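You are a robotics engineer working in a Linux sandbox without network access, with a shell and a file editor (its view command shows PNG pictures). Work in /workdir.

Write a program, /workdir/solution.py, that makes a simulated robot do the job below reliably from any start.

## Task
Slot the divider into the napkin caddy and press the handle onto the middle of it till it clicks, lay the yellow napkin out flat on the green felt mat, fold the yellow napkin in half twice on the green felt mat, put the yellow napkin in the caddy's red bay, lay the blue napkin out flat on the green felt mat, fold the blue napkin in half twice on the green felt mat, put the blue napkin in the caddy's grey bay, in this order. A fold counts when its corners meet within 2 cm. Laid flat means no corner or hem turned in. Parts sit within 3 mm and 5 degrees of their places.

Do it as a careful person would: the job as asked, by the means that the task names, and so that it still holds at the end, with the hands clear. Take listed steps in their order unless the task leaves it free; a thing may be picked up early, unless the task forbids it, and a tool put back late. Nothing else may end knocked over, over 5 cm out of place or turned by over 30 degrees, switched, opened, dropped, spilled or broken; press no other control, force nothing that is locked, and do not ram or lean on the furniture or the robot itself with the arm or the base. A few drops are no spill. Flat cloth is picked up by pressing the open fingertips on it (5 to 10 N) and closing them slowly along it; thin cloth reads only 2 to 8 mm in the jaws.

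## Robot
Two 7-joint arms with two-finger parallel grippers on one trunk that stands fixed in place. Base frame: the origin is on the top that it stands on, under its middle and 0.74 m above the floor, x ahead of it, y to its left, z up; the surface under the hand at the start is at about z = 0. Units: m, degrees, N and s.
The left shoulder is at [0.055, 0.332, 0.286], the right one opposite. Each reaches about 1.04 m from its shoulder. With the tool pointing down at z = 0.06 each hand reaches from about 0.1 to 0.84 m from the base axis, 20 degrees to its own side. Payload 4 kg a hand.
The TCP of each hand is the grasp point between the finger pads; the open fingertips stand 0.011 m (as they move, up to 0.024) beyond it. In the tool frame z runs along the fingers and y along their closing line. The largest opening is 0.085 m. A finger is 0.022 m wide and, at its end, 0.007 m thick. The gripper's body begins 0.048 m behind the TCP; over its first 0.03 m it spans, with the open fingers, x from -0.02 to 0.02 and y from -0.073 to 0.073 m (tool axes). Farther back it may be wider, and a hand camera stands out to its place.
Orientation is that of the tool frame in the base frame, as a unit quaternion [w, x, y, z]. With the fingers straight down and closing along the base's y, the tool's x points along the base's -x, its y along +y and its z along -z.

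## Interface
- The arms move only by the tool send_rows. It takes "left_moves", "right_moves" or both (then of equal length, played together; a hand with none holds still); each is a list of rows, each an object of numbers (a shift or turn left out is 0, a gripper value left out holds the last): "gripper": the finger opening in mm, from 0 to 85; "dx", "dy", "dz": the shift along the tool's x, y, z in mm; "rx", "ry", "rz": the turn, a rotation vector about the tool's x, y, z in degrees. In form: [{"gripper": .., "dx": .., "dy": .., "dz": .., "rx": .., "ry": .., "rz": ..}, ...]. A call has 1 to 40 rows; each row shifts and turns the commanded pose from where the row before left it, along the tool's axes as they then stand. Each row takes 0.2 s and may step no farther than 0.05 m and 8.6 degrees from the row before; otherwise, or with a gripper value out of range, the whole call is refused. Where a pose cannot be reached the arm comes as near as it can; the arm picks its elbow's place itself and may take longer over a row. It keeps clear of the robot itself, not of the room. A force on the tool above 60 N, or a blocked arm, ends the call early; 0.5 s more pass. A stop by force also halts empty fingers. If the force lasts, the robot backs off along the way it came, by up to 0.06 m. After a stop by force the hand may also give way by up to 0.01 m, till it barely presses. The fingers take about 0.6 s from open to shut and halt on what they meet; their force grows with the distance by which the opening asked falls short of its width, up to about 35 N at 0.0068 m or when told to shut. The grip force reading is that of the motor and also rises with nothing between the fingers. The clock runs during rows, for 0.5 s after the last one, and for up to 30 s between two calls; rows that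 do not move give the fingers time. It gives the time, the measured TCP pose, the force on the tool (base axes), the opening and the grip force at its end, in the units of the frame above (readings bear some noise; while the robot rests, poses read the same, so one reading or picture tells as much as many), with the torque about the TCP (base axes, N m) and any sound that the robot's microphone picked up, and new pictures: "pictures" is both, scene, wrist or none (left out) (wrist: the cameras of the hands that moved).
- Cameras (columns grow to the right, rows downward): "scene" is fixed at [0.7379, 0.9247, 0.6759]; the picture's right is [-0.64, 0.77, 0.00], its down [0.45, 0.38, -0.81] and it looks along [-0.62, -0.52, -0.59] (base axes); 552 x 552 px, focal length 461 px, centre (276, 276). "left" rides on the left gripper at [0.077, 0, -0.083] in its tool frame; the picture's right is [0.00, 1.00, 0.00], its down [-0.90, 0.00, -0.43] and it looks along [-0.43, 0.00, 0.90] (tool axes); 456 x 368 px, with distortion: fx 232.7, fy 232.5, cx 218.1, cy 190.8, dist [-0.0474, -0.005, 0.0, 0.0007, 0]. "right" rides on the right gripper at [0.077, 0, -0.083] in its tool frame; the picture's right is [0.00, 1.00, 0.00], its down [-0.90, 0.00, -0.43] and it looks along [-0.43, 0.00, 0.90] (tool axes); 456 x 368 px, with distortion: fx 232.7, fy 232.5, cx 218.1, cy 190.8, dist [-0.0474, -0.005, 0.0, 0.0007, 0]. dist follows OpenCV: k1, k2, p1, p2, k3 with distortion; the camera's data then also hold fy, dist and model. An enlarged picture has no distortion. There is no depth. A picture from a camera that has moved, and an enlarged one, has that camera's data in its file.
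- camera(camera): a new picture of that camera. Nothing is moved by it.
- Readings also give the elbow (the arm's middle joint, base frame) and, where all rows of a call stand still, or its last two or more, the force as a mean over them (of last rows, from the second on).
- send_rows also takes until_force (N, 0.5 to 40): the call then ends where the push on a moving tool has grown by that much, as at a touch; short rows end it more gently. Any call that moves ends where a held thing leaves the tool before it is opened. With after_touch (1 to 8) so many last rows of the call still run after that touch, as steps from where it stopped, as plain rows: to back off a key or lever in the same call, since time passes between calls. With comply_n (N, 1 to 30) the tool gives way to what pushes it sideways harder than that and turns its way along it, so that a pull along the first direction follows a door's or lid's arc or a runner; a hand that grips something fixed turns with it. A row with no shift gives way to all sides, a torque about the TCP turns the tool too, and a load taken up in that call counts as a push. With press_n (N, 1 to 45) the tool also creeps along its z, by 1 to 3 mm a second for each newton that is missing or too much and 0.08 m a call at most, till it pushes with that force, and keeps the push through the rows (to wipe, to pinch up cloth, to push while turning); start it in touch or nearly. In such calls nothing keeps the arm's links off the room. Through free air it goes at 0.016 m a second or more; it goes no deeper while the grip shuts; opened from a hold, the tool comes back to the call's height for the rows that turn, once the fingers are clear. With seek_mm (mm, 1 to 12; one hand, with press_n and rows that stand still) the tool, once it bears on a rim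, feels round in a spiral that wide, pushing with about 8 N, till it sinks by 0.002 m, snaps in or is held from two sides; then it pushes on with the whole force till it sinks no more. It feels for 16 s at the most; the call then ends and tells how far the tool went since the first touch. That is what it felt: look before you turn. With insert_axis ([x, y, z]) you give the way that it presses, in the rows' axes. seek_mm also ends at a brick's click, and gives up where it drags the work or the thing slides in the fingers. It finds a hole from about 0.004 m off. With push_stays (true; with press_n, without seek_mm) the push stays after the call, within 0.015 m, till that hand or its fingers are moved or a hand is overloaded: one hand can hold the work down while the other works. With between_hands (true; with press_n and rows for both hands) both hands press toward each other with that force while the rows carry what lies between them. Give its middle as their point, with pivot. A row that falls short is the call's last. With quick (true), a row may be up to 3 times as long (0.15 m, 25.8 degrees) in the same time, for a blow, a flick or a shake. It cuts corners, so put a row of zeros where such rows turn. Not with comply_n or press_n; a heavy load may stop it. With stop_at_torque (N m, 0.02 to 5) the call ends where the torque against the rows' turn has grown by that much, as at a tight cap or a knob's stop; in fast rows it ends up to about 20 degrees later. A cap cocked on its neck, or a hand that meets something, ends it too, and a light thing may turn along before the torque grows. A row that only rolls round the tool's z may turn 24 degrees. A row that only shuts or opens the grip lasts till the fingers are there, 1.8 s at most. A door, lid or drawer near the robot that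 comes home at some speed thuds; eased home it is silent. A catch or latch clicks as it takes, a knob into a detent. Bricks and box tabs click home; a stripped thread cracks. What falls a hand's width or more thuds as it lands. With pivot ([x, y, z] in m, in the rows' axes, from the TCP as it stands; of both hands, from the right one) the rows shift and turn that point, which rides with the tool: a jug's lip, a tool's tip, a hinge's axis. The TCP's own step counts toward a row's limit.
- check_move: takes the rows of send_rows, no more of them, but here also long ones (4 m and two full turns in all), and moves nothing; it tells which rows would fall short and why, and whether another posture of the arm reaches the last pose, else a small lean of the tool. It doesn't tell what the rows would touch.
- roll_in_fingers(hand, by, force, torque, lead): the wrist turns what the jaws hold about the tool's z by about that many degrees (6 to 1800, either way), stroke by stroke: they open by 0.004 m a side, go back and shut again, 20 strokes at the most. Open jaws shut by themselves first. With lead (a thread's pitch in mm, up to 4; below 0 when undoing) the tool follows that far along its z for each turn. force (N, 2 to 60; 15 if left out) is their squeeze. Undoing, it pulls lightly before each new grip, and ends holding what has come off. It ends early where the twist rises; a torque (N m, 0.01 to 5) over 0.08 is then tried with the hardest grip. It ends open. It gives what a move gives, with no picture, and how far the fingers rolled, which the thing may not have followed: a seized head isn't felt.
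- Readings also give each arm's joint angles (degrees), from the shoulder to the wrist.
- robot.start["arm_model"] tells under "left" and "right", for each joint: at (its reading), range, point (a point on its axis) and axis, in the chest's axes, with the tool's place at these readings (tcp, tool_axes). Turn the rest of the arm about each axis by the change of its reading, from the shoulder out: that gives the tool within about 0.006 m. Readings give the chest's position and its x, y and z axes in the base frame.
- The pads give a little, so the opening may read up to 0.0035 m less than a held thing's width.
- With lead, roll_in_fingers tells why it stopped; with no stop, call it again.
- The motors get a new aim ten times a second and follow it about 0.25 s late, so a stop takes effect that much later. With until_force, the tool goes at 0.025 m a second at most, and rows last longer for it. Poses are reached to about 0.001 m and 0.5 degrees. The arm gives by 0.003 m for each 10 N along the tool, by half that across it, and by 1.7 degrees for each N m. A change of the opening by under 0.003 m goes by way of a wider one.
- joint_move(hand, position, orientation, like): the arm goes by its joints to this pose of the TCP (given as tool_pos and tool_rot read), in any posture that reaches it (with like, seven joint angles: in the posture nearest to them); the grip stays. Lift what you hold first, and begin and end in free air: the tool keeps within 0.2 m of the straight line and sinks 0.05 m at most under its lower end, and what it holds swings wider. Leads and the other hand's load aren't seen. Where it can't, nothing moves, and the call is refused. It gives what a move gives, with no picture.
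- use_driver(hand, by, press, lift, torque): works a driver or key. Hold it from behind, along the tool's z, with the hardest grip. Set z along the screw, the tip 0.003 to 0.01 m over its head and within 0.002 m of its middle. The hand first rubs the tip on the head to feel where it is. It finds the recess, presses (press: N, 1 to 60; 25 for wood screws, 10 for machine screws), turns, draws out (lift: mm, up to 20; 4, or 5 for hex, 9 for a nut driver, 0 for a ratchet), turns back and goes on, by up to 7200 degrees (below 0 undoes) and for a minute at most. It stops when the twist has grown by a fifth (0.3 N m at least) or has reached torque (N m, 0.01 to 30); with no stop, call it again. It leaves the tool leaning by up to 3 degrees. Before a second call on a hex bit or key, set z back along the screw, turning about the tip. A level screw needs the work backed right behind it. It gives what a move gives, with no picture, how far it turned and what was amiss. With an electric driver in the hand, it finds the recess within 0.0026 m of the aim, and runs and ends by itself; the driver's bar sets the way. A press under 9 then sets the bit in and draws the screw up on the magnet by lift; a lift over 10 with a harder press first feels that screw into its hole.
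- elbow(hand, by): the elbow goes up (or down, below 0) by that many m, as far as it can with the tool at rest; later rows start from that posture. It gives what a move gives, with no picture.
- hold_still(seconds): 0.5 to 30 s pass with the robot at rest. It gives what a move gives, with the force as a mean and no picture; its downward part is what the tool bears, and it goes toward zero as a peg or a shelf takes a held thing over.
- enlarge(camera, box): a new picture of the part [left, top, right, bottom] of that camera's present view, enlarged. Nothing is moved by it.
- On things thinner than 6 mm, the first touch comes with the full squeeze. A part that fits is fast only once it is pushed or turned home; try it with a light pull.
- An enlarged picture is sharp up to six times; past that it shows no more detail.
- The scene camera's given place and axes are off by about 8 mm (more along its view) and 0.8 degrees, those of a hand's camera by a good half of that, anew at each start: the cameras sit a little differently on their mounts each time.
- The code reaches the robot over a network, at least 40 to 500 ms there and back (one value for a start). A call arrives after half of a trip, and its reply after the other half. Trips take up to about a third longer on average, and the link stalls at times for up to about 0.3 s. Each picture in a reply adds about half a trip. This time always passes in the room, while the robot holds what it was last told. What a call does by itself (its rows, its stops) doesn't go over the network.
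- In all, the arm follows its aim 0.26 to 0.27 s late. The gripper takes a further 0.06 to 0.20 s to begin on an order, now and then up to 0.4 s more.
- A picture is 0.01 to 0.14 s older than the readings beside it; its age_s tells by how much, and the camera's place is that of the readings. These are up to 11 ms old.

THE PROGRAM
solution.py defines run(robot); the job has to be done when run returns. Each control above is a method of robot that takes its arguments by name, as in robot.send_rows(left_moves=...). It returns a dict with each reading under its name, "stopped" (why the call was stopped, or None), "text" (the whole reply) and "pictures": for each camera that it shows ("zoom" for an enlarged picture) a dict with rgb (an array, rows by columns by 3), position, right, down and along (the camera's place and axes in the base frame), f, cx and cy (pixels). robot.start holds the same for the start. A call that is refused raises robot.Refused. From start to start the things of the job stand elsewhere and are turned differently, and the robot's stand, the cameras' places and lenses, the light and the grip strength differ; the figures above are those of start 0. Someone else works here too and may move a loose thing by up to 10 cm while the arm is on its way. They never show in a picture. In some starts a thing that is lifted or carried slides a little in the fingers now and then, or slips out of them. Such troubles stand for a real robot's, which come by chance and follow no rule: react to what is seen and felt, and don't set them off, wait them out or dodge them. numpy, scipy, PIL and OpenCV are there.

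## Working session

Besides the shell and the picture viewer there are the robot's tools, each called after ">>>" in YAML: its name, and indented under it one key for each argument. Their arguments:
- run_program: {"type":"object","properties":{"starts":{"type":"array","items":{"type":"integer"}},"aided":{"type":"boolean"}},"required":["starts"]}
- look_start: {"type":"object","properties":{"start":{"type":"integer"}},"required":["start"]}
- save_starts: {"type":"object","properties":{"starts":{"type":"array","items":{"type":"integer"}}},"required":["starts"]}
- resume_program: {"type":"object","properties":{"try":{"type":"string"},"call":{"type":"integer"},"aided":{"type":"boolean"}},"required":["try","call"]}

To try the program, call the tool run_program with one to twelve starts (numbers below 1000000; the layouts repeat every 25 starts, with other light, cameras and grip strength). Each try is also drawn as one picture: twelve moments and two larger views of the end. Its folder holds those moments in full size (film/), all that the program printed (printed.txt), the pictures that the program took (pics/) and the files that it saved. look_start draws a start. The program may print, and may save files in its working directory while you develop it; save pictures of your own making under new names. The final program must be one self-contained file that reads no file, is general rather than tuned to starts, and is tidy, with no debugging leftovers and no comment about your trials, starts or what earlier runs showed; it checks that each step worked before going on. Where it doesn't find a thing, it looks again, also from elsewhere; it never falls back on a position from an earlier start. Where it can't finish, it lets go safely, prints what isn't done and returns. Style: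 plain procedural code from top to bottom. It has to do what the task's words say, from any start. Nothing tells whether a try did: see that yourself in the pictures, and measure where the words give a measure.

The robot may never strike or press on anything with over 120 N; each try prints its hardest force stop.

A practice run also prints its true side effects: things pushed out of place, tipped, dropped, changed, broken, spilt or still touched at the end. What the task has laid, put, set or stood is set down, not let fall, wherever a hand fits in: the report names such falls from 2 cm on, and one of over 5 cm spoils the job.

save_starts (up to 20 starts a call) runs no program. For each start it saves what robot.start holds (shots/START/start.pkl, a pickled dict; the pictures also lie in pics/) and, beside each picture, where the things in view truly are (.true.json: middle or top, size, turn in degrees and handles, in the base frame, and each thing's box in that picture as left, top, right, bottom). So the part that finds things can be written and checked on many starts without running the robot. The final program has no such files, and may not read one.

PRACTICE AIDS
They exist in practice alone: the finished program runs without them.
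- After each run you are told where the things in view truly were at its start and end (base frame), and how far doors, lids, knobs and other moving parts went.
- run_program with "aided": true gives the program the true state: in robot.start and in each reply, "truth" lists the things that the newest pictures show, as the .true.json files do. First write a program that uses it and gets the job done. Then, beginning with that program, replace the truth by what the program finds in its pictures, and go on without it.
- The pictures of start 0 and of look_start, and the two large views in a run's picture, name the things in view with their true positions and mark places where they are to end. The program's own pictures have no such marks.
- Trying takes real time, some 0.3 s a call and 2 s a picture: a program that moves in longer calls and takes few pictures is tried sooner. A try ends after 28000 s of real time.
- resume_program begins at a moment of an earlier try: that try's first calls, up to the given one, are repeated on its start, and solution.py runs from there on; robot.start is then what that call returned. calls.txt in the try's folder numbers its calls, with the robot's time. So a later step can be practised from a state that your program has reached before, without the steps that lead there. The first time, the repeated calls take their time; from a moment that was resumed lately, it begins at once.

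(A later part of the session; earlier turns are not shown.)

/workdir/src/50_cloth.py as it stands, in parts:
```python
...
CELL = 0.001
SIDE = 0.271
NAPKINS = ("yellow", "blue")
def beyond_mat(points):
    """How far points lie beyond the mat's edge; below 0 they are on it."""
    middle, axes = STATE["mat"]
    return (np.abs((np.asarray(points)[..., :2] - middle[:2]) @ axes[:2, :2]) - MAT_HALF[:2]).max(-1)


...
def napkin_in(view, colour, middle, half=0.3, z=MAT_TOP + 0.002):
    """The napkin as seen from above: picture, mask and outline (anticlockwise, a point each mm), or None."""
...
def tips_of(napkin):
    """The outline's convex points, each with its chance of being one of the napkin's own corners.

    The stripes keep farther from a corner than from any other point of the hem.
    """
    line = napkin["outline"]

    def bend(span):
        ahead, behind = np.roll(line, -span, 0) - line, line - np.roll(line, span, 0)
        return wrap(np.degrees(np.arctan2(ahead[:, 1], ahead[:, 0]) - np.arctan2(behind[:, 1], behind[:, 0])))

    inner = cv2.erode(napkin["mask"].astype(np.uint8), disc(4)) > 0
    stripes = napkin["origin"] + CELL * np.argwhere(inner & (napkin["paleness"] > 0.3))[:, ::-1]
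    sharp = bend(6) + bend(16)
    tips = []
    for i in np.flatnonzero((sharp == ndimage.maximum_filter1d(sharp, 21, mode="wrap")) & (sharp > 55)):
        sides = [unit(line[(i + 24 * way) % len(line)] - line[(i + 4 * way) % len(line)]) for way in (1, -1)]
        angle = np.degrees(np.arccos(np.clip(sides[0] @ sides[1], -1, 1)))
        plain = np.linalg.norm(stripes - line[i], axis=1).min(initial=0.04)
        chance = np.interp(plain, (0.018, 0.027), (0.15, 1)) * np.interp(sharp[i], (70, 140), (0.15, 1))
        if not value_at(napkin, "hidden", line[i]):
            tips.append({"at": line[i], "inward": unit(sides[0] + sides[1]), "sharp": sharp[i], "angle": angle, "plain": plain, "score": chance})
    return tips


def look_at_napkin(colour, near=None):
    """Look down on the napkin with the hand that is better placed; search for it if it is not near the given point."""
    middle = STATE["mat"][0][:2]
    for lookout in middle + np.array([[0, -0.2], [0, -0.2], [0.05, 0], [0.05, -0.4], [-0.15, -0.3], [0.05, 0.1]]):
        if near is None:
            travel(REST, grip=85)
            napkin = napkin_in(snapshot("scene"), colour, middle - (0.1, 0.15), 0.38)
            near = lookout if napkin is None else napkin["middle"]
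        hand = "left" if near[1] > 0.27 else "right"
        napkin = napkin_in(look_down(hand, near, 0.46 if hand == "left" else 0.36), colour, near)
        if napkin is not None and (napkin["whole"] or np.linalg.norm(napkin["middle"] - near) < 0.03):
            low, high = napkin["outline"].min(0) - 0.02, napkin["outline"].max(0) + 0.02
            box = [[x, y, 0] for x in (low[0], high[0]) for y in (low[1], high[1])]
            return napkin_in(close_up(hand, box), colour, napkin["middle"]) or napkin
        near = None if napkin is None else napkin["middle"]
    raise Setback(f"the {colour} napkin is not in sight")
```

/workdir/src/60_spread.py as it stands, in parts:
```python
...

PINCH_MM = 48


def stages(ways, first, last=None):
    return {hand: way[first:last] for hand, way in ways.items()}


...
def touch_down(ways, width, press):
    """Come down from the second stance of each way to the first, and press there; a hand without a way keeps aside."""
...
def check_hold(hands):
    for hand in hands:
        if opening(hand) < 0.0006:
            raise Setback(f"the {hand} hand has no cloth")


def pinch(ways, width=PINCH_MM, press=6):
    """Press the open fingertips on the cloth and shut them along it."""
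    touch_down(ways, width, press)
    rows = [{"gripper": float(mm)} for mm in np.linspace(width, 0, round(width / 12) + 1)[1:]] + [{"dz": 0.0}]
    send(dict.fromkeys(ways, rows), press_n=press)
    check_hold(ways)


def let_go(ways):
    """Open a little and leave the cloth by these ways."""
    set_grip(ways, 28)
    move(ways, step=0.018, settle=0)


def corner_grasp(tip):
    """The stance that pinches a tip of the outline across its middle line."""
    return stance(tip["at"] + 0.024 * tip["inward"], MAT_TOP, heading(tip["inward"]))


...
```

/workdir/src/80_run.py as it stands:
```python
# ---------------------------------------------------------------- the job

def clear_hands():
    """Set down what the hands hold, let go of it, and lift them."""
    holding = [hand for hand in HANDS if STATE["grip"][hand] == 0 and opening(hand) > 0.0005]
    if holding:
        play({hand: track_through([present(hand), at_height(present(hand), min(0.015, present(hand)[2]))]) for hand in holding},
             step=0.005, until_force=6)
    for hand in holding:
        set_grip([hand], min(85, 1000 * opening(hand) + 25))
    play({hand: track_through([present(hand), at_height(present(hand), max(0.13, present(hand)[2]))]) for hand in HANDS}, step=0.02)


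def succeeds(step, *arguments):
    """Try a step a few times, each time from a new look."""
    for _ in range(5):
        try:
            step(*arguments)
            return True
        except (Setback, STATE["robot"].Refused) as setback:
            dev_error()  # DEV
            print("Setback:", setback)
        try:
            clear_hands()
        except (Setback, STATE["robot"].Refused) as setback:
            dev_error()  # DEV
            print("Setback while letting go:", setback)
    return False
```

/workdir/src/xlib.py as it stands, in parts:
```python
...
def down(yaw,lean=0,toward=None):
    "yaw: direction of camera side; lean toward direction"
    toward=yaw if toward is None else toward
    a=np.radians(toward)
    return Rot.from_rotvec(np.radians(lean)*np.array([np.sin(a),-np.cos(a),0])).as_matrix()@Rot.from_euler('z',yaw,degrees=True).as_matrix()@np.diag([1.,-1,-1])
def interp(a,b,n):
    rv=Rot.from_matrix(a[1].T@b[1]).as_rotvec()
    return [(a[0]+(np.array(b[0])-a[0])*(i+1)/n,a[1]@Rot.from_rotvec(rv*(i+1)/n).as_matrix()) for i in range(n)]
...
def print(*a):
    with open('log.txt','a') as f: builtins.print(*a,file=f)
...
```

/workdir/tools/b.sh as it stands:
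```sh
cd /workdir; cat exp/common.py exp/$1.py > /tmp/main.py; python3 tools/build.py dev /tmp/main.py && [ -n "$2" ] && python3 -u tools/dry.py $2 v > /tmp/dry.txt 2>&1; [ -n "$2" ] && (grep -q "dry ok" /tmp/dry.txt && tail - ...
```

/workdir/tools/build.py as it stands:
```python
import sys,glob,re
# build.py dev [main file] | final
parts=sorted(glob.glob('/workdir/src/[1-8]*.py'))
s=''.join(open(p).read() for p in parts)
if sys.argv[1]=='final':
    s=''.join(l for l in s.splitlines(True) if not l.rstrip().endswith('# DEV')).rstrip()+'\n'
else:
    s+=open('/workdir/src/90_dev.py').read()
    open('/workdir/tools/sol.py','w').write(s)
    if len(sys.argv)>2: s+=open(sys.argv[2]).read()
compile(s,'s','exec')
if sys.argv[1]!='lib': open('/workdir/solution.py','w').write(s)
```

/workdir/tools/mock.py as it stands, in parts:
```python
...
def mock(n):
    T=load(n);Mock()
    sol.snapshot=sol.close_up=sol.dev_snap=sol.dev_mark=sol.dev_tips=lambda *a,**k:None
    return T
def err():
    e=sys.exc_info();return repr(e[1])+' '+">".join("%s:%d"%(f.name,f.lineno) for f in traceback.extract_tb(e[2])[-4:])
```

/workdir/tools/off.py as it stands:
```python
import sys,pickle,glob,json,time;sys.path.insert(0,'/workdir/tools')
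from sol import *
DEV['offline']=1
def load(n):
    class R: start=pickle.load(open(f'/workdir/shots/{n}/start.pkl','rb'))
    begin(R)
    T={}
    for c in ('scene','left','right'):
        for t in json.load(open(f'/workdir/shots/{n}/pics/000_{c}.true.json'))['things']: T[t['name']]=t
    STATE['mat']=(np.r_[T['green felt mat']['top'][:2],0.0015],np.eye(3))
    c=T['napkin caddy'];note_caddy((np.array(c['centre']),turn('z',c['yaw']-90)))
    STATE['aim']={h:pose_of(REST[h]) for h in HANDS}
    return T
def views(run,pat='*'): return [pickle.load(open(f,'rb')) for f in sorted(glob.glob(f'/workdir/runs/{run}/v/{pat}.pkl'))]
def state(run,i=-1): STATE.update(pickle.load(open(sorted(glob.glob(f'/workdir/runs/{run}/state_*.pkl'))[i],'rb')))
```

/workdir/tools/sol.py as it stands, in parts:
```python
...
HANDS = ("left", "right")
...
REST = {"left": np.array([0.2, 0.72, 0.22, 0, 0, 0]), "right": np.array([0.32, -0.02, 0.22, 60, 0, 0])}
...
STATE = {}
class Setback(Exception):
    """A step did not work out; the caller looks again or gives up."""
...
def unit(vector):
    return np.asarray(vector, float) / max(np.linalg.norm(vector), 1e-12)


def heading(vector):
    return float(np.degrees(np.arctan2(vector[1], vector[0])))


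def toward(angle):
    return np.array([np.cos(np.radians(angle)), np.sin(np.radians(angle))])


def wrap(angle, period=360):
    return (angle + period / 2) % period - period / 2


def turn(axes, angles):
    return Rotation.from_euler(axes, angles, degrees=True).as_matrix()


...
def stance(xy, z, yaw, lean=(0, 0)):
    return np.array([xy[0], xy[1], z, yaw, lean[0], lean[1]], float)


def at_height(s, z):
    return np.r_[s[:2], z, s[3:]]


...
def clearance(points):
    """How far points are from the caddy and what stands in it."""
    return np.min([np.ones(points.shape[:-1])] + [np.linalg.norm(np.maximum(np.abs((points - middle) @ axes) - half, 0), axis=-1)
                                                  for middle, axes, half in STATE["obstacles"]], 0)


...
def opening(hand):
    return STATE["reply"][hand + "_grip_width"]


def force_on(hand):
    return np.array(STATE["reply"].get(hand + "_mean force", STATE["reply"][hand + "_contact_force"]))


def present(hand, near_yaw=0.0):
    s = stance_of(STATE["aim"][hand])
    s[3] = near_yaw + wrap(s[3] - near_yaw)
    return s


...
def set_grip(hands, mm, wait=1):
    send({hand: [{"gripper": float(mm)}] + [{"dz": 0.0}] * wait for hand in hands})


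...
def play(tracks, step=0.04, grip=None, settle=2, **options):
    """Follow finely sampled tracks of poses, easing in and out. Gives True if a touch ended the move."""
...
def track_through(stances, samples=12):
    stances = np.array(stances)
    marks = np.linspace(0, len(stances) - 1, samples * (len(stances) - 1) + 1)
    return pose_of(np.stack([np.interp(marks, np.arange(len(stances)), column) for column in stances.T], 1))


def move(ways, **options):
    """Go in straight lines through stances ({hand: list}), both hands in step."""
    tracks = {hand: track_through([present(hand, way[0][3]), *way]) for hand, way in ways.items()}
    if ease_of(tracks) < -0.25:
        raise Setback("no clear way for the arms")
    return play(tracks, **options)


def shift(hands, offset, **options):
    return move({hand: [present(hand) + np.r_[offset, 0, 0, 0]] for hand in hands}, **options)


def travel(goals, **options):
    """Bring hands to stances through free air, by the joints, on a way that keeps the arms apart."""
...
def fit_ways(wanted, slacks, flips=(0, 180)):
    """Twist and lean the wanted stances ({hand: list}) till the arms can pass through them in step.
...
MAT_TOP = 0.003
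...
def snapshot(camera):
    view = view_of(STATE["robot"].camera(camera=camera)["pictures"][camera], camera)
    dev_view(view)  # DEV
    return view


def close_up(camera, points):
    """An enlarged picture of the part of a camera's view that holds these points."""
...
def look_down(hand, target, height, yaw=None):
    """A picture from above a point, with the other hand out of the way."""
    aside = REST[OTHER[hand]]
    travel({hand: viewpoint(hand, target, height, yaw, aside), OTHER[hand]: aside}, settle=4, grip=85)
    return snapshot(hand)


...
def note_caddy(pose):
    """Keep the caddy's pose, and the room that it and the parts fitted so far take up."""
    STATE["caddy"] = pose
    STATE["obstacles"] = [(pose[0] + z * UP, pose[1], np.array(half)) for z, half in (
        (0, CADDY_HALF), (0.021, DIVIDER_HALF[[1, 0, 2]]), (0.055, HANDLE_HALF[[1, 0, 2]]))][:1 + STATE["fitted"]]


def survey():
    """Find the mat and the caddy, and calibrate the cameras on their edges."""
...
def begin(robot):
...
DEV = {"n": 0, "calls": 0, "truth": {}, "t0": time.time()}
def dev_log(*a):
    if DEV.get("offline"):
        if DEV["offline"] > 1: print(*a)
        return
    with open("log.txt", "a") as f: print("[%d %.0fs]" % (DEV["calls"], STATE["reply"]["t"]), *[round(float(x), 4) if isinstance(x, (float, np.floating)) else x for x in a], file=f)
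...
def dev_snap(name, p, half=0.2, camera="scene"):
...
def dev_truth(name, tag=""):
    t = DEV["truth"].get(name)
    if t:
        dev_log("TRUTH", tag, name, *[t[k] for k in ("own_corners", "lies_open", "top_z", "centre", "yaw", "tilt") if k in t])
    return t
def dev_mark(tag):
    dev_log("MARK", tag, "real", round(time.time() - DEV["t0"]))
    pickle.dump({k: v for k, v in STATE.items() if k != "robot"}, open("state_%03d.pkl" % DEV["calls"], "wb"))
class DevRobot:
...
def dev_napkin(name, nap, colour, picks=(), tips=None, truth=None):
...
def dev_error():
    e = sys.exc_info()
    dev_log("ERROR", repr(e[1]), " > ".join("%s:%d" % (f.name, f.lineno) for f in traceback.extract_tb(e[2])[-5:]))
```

View /workdir/view/a.png

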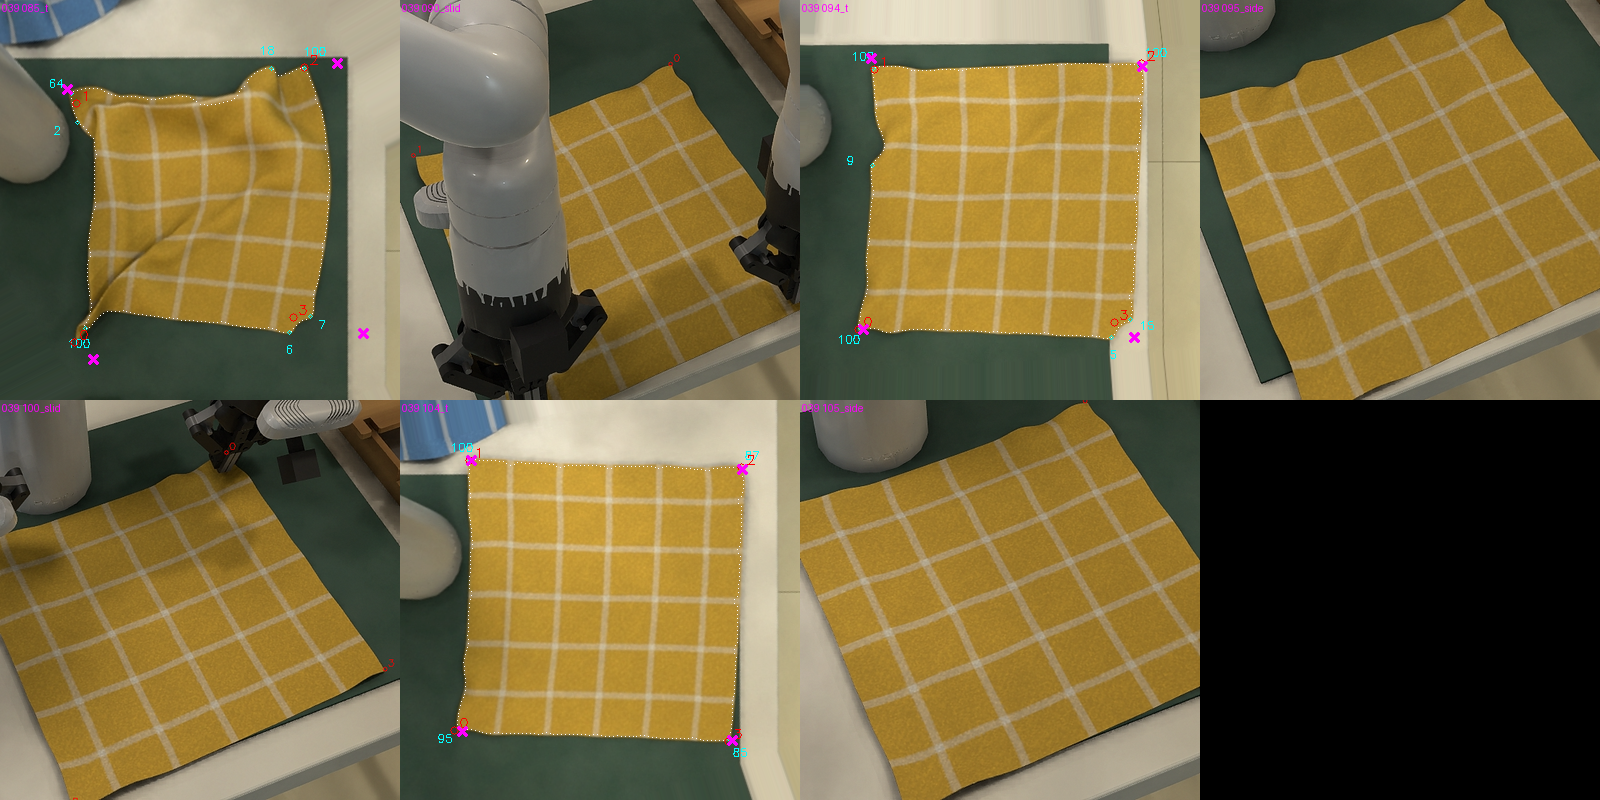

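```bash
cd /workdir && cp src/60_spread.py exp/old_spread.py && python3 - <<'E'
p='src/60_spread.py';s=open(p).read()
head=s[:s.index("def corner_grasp")].replace("PINCH_MM = 48\n","PINCH_MM = 48\n# How far the table reaches beyond the mat's middle.\nTABLE_FRONT = 0.22\n")
body='''def flat_middle():
    """Where the flat napkin's middle belongs: on the mat, and with its corners clear of the left column."""
    mat, column = STATE["mat"][0], STATE["shoulder"]["left"]
    return np.array([max(mat[0] + 0.015, column[0] + 0.19), np.clip(column[1] + 0.058, mat[1] - 0.033, mat[1])])


def corner_grasp(tip):
    """The stance that pinches a tip of the outline across its middle line."""
    return stance(tip["at"] + np.interp(tip["angle"], (50, 80), (0.033, 0.024)) * tip["inward"], MAT_TOP, heading(tip["inward"]))


def plan_pair(tips):
    """The ways on which two hands ({hand: tip}) lift the napkin, hang it over the table's edge and draw it onto the mat."""
    grasps = {hand: corner_grasp(tip) for hand, tip in tips.items()}
    line, middle = (grasps["left"] - grasps["right"])[:2], (grasps["left"] + grasps["right"])[:2] / 2
    swing, half, mat = wrap(90 - heading(line)), np.linalg.norm(line) / 2 - 0.006, STATE["mat"][0]
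    if abs(swing) > 110:
        return np.inf, None
    depth = np.interp(half, (0.12, 0.16), (0.25, 0.2))
    end, y = max(flat_middle()[0] - 0.108, mat[0] + 0.165 - depth), flat_middle()[1] - max(0.012, 0.127 - half)
    hang, wanted = np.array([mat[0] + TABLE_FRONT + 0.035, y]), {}
    for hand, sign in (("left", 1), ("right", -1)):
        twist = swing + np.clip(wrap(-sign * 90 - heading(tips[hand]["inward"]) - swing), -60, 60)
        wanted[hand] = [grasps[hand]] + [
            stance(middle + k * (hang - middle) + sign * half * toward(heading(line) + k * swing), z, grasps[hand][3] + k * twist)
            for k, z in ((0, 0.09), (0.35, 0.24), (1, 0.3), (1, depth - 0.03))]
        wanted[hand] += [stance((x, y + sign * half), z, grasps[hand][3] + twist) for x, z in (
            ((hang[0] + end) / 2, depth / 2 - 0.02), (end + 0.04, 0.025), (end, 0.012), (end + 0.01, 0.08))]
    cost, ways = fit_ways(wanted, [(12, 18, 0), (15, 20, 10)] + [(25, 22, 22)] * 5 + [(20, 22, 18)] * 2)
    return cost + abs(swing) / 60, ways


def spread_by_pair(ways):
    """Lift the napkin by two tips, draw it taut between them, and lay it down."""
    pinch(ways)
    move(stages(ways, 1, 4), step=0.03)
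    check_hold(HANDS)
    slack = 0.25 - (ways["left"][3][1] - ways["right"][3][1])
    if slack > 0.02 and abs(force_on("left")[1] - force_on("right")[1]) < 3:
        shift(["left"], (0, slack, 0), step=0.0025, until_force=2, settle=0)
        wider = present("left")[1] - ways["left"][3][1] - 0.008
        ways = dict(ways, left=[s + [0, wider, 0, 0, 0, 0] for s in ways["left"]])
    dev_snap("hang", np.r_[(ways["left"][3] + ways["right"][3])[:2] / 2, 0.16], 0.2)  # DEV
    check_hold(HANDS)
    move(stages(ways, 4, -1), step=0.025)
    check_hold(HANDS)
    let_go(stages(ways, -1))


def plan_trail(hand, tip):
    """The way on which one hand lifts the napkin clear by a tip and trails it out."""
    grasp, mat, sign = corner_grasp(tip), STATE["mat"][0], 1 if hand == "left" else -1
    end = np.array([mat[0] / 2 + 0.2, mat[1] - 0.07 + sign * 0.2])
    twist = np.clip(wrap(-90 * sign - grasp[3]), -70, 70)
    wanted = [grasp, at_height(grasp, 0.12)] + [stance(end - (0, sign * back), z, grasp[3] + twist)
                                                for back, z in ((0.2, 0.36), (0.4, 0.36), (0.21, 0.17), (0.05, 0.025), (0, 0.012), (0, 0.08))]
    return fit_ways({hand: wanted}, [(20, 20, 0), (25, 20, 20)] + [(40, 30, 30)] * 3 + [(40, 20, 20)] * 3)


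def trail(ways):
    pinch(ways)
    move(stages(ways, 1, 4), step=0.035, settle=3)
    check_hold(ways)
    move(stages(ways, 4, -1), step=0.03)
    check_hold(ways)
    let_go(stages(ways, -1))


def open_up(napkin, memory):
    """Take the napkin by its likeliest corners and lay it down anew.

    What trails last is always one of its own corners, and if one hand holds a corner it is a neighbour of that.
    So memory keeps the way that the cloth trailed and where the held tips were left.
    """
    tips = tips_of(napkin)
    for place, score in memory["corners"]:
        tip = min(tips, key=lambda tip: np.linalg.norm(tip["at"] - place))
        tip["score"] = max(tip["score"], score * (np.linalg.norm(tip["at"] - place) < 0.05))
    if memory["trailed"] is not None:
        max(tips, key=lambda tip: tip["at"] @ memory["trailed"])["score"] = 1.0
    tips = [tip for tip in tips if clearance(corner_grasp(tip)[:3]) > 0.035
            and corner_grasp(tip)[0] < STATE["mat"][0][0] + TABLE_FRONT - 0.01
            and np.linalg.norm(napkin["others"] - corner_grasp(tip)[:2], axis=1).min(initial=1) > 0.035]
    choices = [(0.2 * tip["score"], [tip]) for tip in tips]
    for i, a in enumerate(tips):
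        for b in tips[:i]:
            apart = np.linalg.norm(a["at"] - b["at"])
            neighbours = a["score"] * b["score"] * np.interp(apart, (0.16, 0.23, 0.29, 0.32), (0, 1, 1, 0))
            across = 0.45 * max(a["score"], b["score"]) * np.interp(apart, (0.22, 0.33), (0, 1))
            choices.append((max(neighbours, across), [a, b]))
    for worth, chosen in sorted(choices, key=lambda choice: -choice[0] * 0.5 ** sum(
            np.linalg.norm(tip["at"] - place) < 0.02 for tip in choice[1] for place in memory["missed"]))[:14]:
        if len(chosen) == 2:
            plans = [(*plan_pair(dict(zip(HANDS, pair))), pair) for pair in (chosen, chosen[::-1])]
        else:
            plans = [(*plan_trail(hand, chosen[0]), chosen) for hand in HANDS]
        cost, ways, chosen = min(plans, key=lambda plan: plan[0])
        dev_log("choice", worth, [t["at"] for t in chosen], cost)  # DEV
        if worth > 0 and cost < 60:
            dev_napkin("pick", napkin, DEV["colour"], [w[0] for w in ways.values()], tips)  # DEV
            memory["missed"] += memory["tried"]
            memory["tried"] = [tip["at"] for tip in chosen]
            (spread_by_pair if len(chosen) == 2 else trail)(ways)
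            ends = np.array([way[-2][:2] for way in ways.values()])
            trailed = unit(np.mean([way[-4][:2] for way in ways.values()], 0) - ends.mean(0))
            middle = ends.mean(0) + trailed * (0.11 if len(chosen) == 2 else 0.17)
            memory.update(near=middle, trailed=trailed, missed=[], tried=[], slides=0,
                          corners=[(end + 0.02 * unit(end - middle), 0.75 * tip["score"]) for end, tip in zip(ends, chosen)])
            return
    raise Setback("no tip of the napkin is within reach")


def square_round_napkin(napkin):
    """The corners of the square that the napkin would fill if it lay flat, and by how much the cloth falls short of it."""
    line = napkin["outline"][::4]

    def misses(x):
        beyond = np.abs((line - x[:2]) @ turn("z", 500 * x[2])[:2, :2]).max(1) - SIDE / 2
        return np.r_[beyond, np.repeat(np.maximum(beyond, 0), 3)]

    middle, _, angle = cv2.minAreaRect((line * 1000).astype(np.float32))
    x = least_squares(misses, np.r_[np.array(middle) / 1000, angle / 500], loss="soft_l1", f_scale=0.002).x
    square = x[:2] + SIDE / np.sqrt(2) * toward(500 * x[2] + np.arange(45, 360, 90)).T
    rim = np.linspace(square, np.roll(square, -1, 0), 20).reshape(-1, 2)
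    return square, np.linalg.norm(rim[:, None] - napkin["outline"], axis=2).min(1).max()


def slide(paths, press=3.5):
    """Press shut fingertips on the cloth and draw it along the table ({hand: (from, to)})."""
    plans = [fit_ways({hand: [stance(point, z, yaw) for point in path for z in (MAT_TOP, 0.06)] for hand, path in paths.items()},
                      [(40, 20, 15)] * 4) for yaw in (0, 90)]
    cost, ways = min(plans, key=lambda plan: plan[0])
    dev_log("slide", cost, paths)  # DEV
    if ways is None:
        raise Setback("that part of the napkin is out of reach")
    touch_down(ways, 0, press)
    move({hand: [present(hand, way[0][3]) + way[2] - way[0]] for hand, way in ways.items()}, step=0.007, press_n=press, settle=0)
    move(stages(ways, 3), step=0.02, settle=0)


def smooth(napkin, square):
    """Draw the napkin to or fro by two corners, spreading them: wrinkles come out, and what is tucked under rolls out behind."""
    home, front = flat_middle(), STATE["mat"][0][0] + TABLE_FRONT
    stops = {-1: home[0] - SIDE / 2 + 0.018, 1: front - 0.015}
    way = 1 if square[:, 0].mean() < (stops[1] + stops[-1]) / 2 else -1
    inner = cv2.erode(napkin["mask"].astype(np.uint8), cv2.getStructuringElement(cv2.MORPH_ELLIPSE, (37, 27)))
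    inner = napkin["origin"] + CELL * np.argwhere(inner)[:, ::-1]
    inner = inner[inner[:, 0] < stops[1]]
    corners = [square[np.argmax(square @ (way, sign))] for sign in (1, -1)]
    starts = [inner[np.linalg.norm(inner - corner, axis=1).argmin()] for corner in corners]
    span = np.linalg.norm(starts[0] - starts[1])
    span += np.clip(0.6 * (SIDE - 0.023 - span), 0, 0.03)
    dev_napkin("slide", napkin, DEV["colour"], [*square, *starts], [])  # DEV
    slide({"left": (starts[0], (stops[way], home[1] - SIDE / 2 + 0.013 + span)),
           "right": (starts[1], (stops[way], home[1] - SIDE / 2 + 0.013))})


def flatten_once(colour, memory):
    """Look at the napkin; give its corners if it lies flat on the mat, or else make one move toward that."""
    near, memory["near"] = memory["near"], None
    napkin = look_at_napkin(colour, near)
    memory["near"] = napkin["middle"]
    square, gap = square_round_napkin(napkin)
    share = napkin["area"] / SIDE ** 2
    DEV["colour"] = colour; dev_truth(colour + " napkin"); dev_log("share", share, "gap", gap, "off", beyond_mat(square).max(), "whole", napkin["whole"]); dev_mark("look")  # DEV
    if gap < 0.011 and share > 0.95 and beyond_mat(square).max() < 0.006:
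        dev_napkin("flat", napkin, colour, square, [])  # DEV
        return square
    if gap < 0.075 and share > 0.62 and memory["slides"] < (5 if gap < 0.025 else 3):
        memory.update(slides=memory["slides"] + 1, trailed=None, corners=[], near=flat_middle() + (0.02, 0))
        smooth(napkin, square)
    else:
        open_up(napkin, memory)
    return None


def lay_flat(colour):
    """Open the napkin up and smooth it till it fills a square on the mat. Gives that square's corners."""
    memory = {"near": None, "trailed": None, "corners": [], "missed": [], "tried": [], "slides": 0}
    for _ in range(30):
        if STATE["reply"]["t"] > DEV.get("until", 1e9): break  # DEV
        square = attempt(flatten_once, colour, memory)
        if square is not None:
            return square
    raise Setback(f"the {colour} napkin does not come to lie flat")


'''
open(p,'w').write(head+body)

p='src/80_run.py';s=open(p).read()
s='''# ---------------------------------------------------------------- the job

def clear_hands():
    """Set down over the table what the hands hold, let go of it, and lift them."""
    holding = [hand for hand in HANDS if STATE["grip"][hand] == 0 and opening(hand) > 0.0005]
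    back = max([0] + [present(hand)[0] - STATE["mat"][0][0] - 0.1 for hand in holding if present(hand)[2] > 0.05])
    if back > 0 and STATE["fitted"] == 2:
        play({hand: track_through([present(hand), present(hand) - [back, 0, 0, 0, 0, 0]]) for hand in HANDS}, step=0.02)
    if holding:
        play({hand: track_through([present(hand), at_height(present(hand), min(0.015, present(hand)[2]))]) for hand in holding},
             step=0.005, until_force=6)
    for hand in holding:
        set_grip([hand], min(85, 1000 * opening(hand) + 25))
    play({hand: track_through([present(hand), at_height(present(hand), max(0.13, present(hand)[2]))]) for hand in HANDS}, step=0.02)


def attempt(step, *arguments):
    """What a step gives, or None if it meets a setback; then the hands let go."""
    try:
        return step(*arguments)
    except (Setback, STATE["robot"].Refused) as setback:
        dev_error()  # DEV
        print("Setback:", setback)
    for _ in range(3):
        try:
            clear_hands()
            break
        except (Setback, STATE["robot"].Refused) as setback:
            dev_error()  # DEV
            print("Setback while letting go:", setback)
    return None


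def succeeds(step, *arguments):
    """Try a step a few times, each time from a new look."""
    return any(attempt(lambda: step(*arguments) or True) for _ in range(5))


'''
open(p,'w').write(s)

p='src/50_cloth.py';s=open(p).read()
s=s.replace("SIDE = 0.271","SIDE = 0.272")
s=s.replace('''        chance = np.interp(plain, (0.018, 0.027), (0.15, 1)) * np.interp(sharp[i], (70, 140), (0.15, 1))
''','''        chance = np.interp(plain, (0.018, 0.027), (0.15, 0.65)) * np.interp(sharp[i], (70, 140), (0.15, 1))
        inward = unit(cloth[np.linalg.norm(cloth - line[i], axis=1) < 0.04].mean(0) - line[i])
''').replace('''"inward": unit(sides[0] + sides[1]), "sharp": sharp[i], "angle": angle, "plain": plain, "score"''','''"inward": inward, "angle": angle, "score"''')
s=s.replace('''    sharp = bend(6)''','''    cloth = napkin["origin"] + CELL * np.argwhere(napkin["mask"])[:, ::-1]
    sharp = bend(6)''')
a=s.index("def look_at_napkin")
s=s[:a]+'''def look_at_napkin(colour, near=None):
    """Look down on the napkin with the hand that is better placed; search for it if it is not near the given point."""
    middle, yaw, looks = STATE["mat"][0][:2], 0, 0
    for lookout in middle + np.array([[0, -0.2], [0, -0.2], [0.05, 0], [0.05, -0.4], [-0.15, -0.3], [0.05, 0.1], [0.05, 0]]):
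        if near is None:
            travel(REST, grip=85)
            napkin = napkin_in(snapshot("scene"), colour, middle - (0.1, 0.15), 0.38)
            near = lookout if napkin is None else napkin["middle"]
        hand = "left" if near[1] > 0.27 else "right"
        napkin = napkin_in(look_down(hand, near, 0.46 if hand == "left" else 0.38, yaw), colour, near)
        if napkin is None:
            near = None
            continue
        low, high, looks = napkin["outline"].min(0) - 0.02, napkin["outline"].max(0) + 0.02, looks + 1
        if napkin["whole"] or looks > 1:
            box = [[x, y, 0] for x in (low[0], high[0]) for y in (low[1], high[1])]
            return napkin_in(close_up(hand, box), colour, (low + high) / 2) or napkin
        near, yaw = (low + high) / 2, 90 * (high - low)[::-1].argmax() * (-1 if hand == "left" else 1)
    raise Setback(f"the {colour} napkin is not in sight")


'''
open(p,'w').write(s)
E
cat > tools/mock_spread.py <<'E'
import sys;sys.path.insert(0,'/workdir/tools')
from mock import *
sol.dev_napkin=lambda *a:0;DEV['colour']='x'
sol.dev_log=lambda *a: print(a[0],*(['%.2f'%a[1],len(a[2]),'%.1f'%a[3]] if a[0]=='choice' else ['%.1f'%a[1]]),end='; ')
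M=lambda:{"near": None, "trailed": None, "corners": [], "missed": [], "tried": [], "slides": 0}
def go(n,name,f):
    mock(n);STATE['fitted']=2;note_caddy(STATE['caddy']);print(n,name,end=': ');t=time.time()
    try: f();print('ok',round(STATE['reply']['t']),round(time.time()-t,1))
    except Exception: print(err())
if 'heap' in sys.argv:
  for r in sorted(glob.glob('/workdir/runs/034*'))[::2]:
    r=r.split('/')[-1]
    for v,c in zip(views(r)[-2:],NAPKINS):
        state(r);nap=napkin_in(v,c,v['truth'][c+' napkin']['centre']);go(int(r[-3:])%25,c,lambda:(look_down('right',nap['middle'],0.38,0),open_up(nap,M())))
for n in (1,3,10):
    mock(n);mx,my=STATE['mat'][0][:2];hx,hy=flat_middle()
    sq=lambda x,y:[(x-.135,y-.135),(x+.135,y-.135),(x+.135,y+.135),(x-.135,y+.135)]
    x=mx/2+0.2;tri=[(mx-.035,hy-.2),(mx-.035,hy+.18),(mx+.16,hy-.01)]
    for name,P,use in (('rope',[(x,my-0.24),(x,my+0.14),(x+0.01,my)],(0,1)),('rope2',[(x,my-0.29),(x,my+0.04),(x+0.01,my)],(0,1)),('tri-',tri,(0,2)),('tri+',tri,(1,2)),('tri=',tri,(0,1)),
          ('far',sq(hx,hy),(1,2)),('near',sq(hx+.04,hy),(0,3)),('one',sq(hx,hy),(2,))):
        P=np.array(P);m=P.mean(0)
        sol.tips_of=lambda nap:[dict(at=P[i],inward=unit(m-P[i]),score=1,angle=90) for i in use]
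        go(n,name,lambda:(look_down('left',m,0.46,0),open_up(dict(middle=m,others=np.zeros((0,2))),M())))
    for dx in (0,0.06):
        S=np.array(sq(hx+dx,hy));mask=np.zeros((600,600),bool);mask[165:435,165:435]=1
        go(n,'slide',lambda:smooth(dict(mask=mask,origin=S.mean(0)-0.3),S))
E
python3 tools/build.py lib; python3 tools/mock_spread.py heap
```

```text
1 yellow: choice 0.09 1 6.1; ok 26 0.5
1 blue: choice 0.13 1 13.3; ok 28 0.5
3 yellow: choice 0.19 2 11.2; ok 33 0.8
3 blue: choice 0.12 1 13.4; ok 28 0.5
6 yellow: choice 0.13 1 6.5; ok 26 0.5
6 blue: choice 0.13 1 11.8; ok 24 0.5
12 yellow: choice 0.10 1 5.0; ok 27 0.5
12 blue: choice 0.13 1 inf; choice 0.12 1 inf; choice 0.04 2 inf; choice 0.03 2 inf; choice 0.02 2 inf; choice 0.02 2 inf; choice 0.02 1 10.5; ok 24 5.8
18 yellow: choice 0.25 2 13.7; ok 33 0.9
18 blue: choice 0.13 1 9.8; ok 27 0.8
1 rope: choice 0.45 2 2.6; ok 24 0.7
1 rope2: choice 0.45 2 5.1; ok 25 0.7
1 tri-: choice 1.00 2 8.4; ok 27 0.6
1 tri+: choice 1.00 2 15.5; ok 29 0.6
1 tri=: choice 0.45 2 3.1; ok 25 0.7
1 far: choice 1.00 2 7.9; ok 26 0.6
1 near: choice 1.00 2 19.4; ok 27 0.5
1 one: choice 0.20 1 5.9; ok 24 0.5
1 slide: slide 0.4; ok 13 0.7
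1 slide: slide 6.0; ok 11 0.3
3 rope: choice 0.45 2 2.9; ok 25 0.7
3 rope2: choice 0.45 2 5.3; ok 25 0.6
3 tri-: choice 1.00 2 8.3; ok 27 0.6
3 tri+: choice 1.00 2 18.1; ok 28 0.6
3 tri=: choice 0.45 2 3.4; ok 24 0.5
3 far: choice 1.00 2 7.8; ok 26 0.6
3 near: choice 1.00 2 13.5; ok 28 0.6
3 one: choice 0.20 1 3.6; ok 24 0.4
3 slide: slide 0.4; ok 12 0.6
3 slide: slide 4.3; ok 11 0.3
10 rope: choice 0.45 2 3.2; ok 24 0.7
10 rope2: choice 0.45 2 6.7; ok 24 0.6
10 tri-: choice 1.00 2 11.2; ok 26 0.6
10 tri+: choice 1.00 2 17.4; ok 28 0.6
10 tri=: choice 0.45 2 4.1; ok 25 0.6
10 far: choice 1.00 2 9.7; ok 26 0.6
10 near: choice 1.00 2 22.1; ok 28 0.5
10 one: choice 0.20 1 3.7; ok 24 0.4
10 slide: slide 0.0; ok 10 0.7
10 slide: slide 9.1; ok 11 0.3
```

```bash
cd /workdir && cat > exp/common.py <<'E'
def top(tag,near=None,colour='yellow',side=True):
    nap=look_at_napkin(colour,STATE['mat'][0][:2] if near is None else near);dev_napkin(tag,nap,colour,tips=[])
    if side: dev_snap('side',np.r_[nap['middle'],0.0],0.14)
    dev_truth(colour+' napkin',tag);dev_mark(tag)
    return nap
def dump_yellow():
    snapshot('scene');c=DEV['truth']['yellow napkin']['centre'];to=STATE['caddy'][0][:2]+(0.03,0.06)
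    ways=fit_ways({'left':[stance(c,z,0) for z in (0.003,0.1,0.32)]+[stance((0.36,0.5),0.34,0),stance(to,0.34,0),stance(to,0.14,0)]},[(40,20,0)]+[(40,20,20)]*5)[1]
    pinch(ways,70,8);move(stages(ways,1));set_grip(['left'],85)
E
cat > exp/u1.py <<'E'
def run(robot):
    robot=DevRobot(robot);begin(robot)
    blue=int(robot.start['pictures']['scene']['rgb'].sum())%2;DEV['until']=290
    try:
        survey();dev_mark('survey');dev_log('blue',blue)
        STATE['fitted']=2;note_caddy(STATE['caddy'])
        if blue: dump_yellow()
        lay_flat(NAPKINS[blue]);dev_mark('flat')
    except Exception: dev_error()
E
bash tools/b.sh u1
```

```text
(no output)
```

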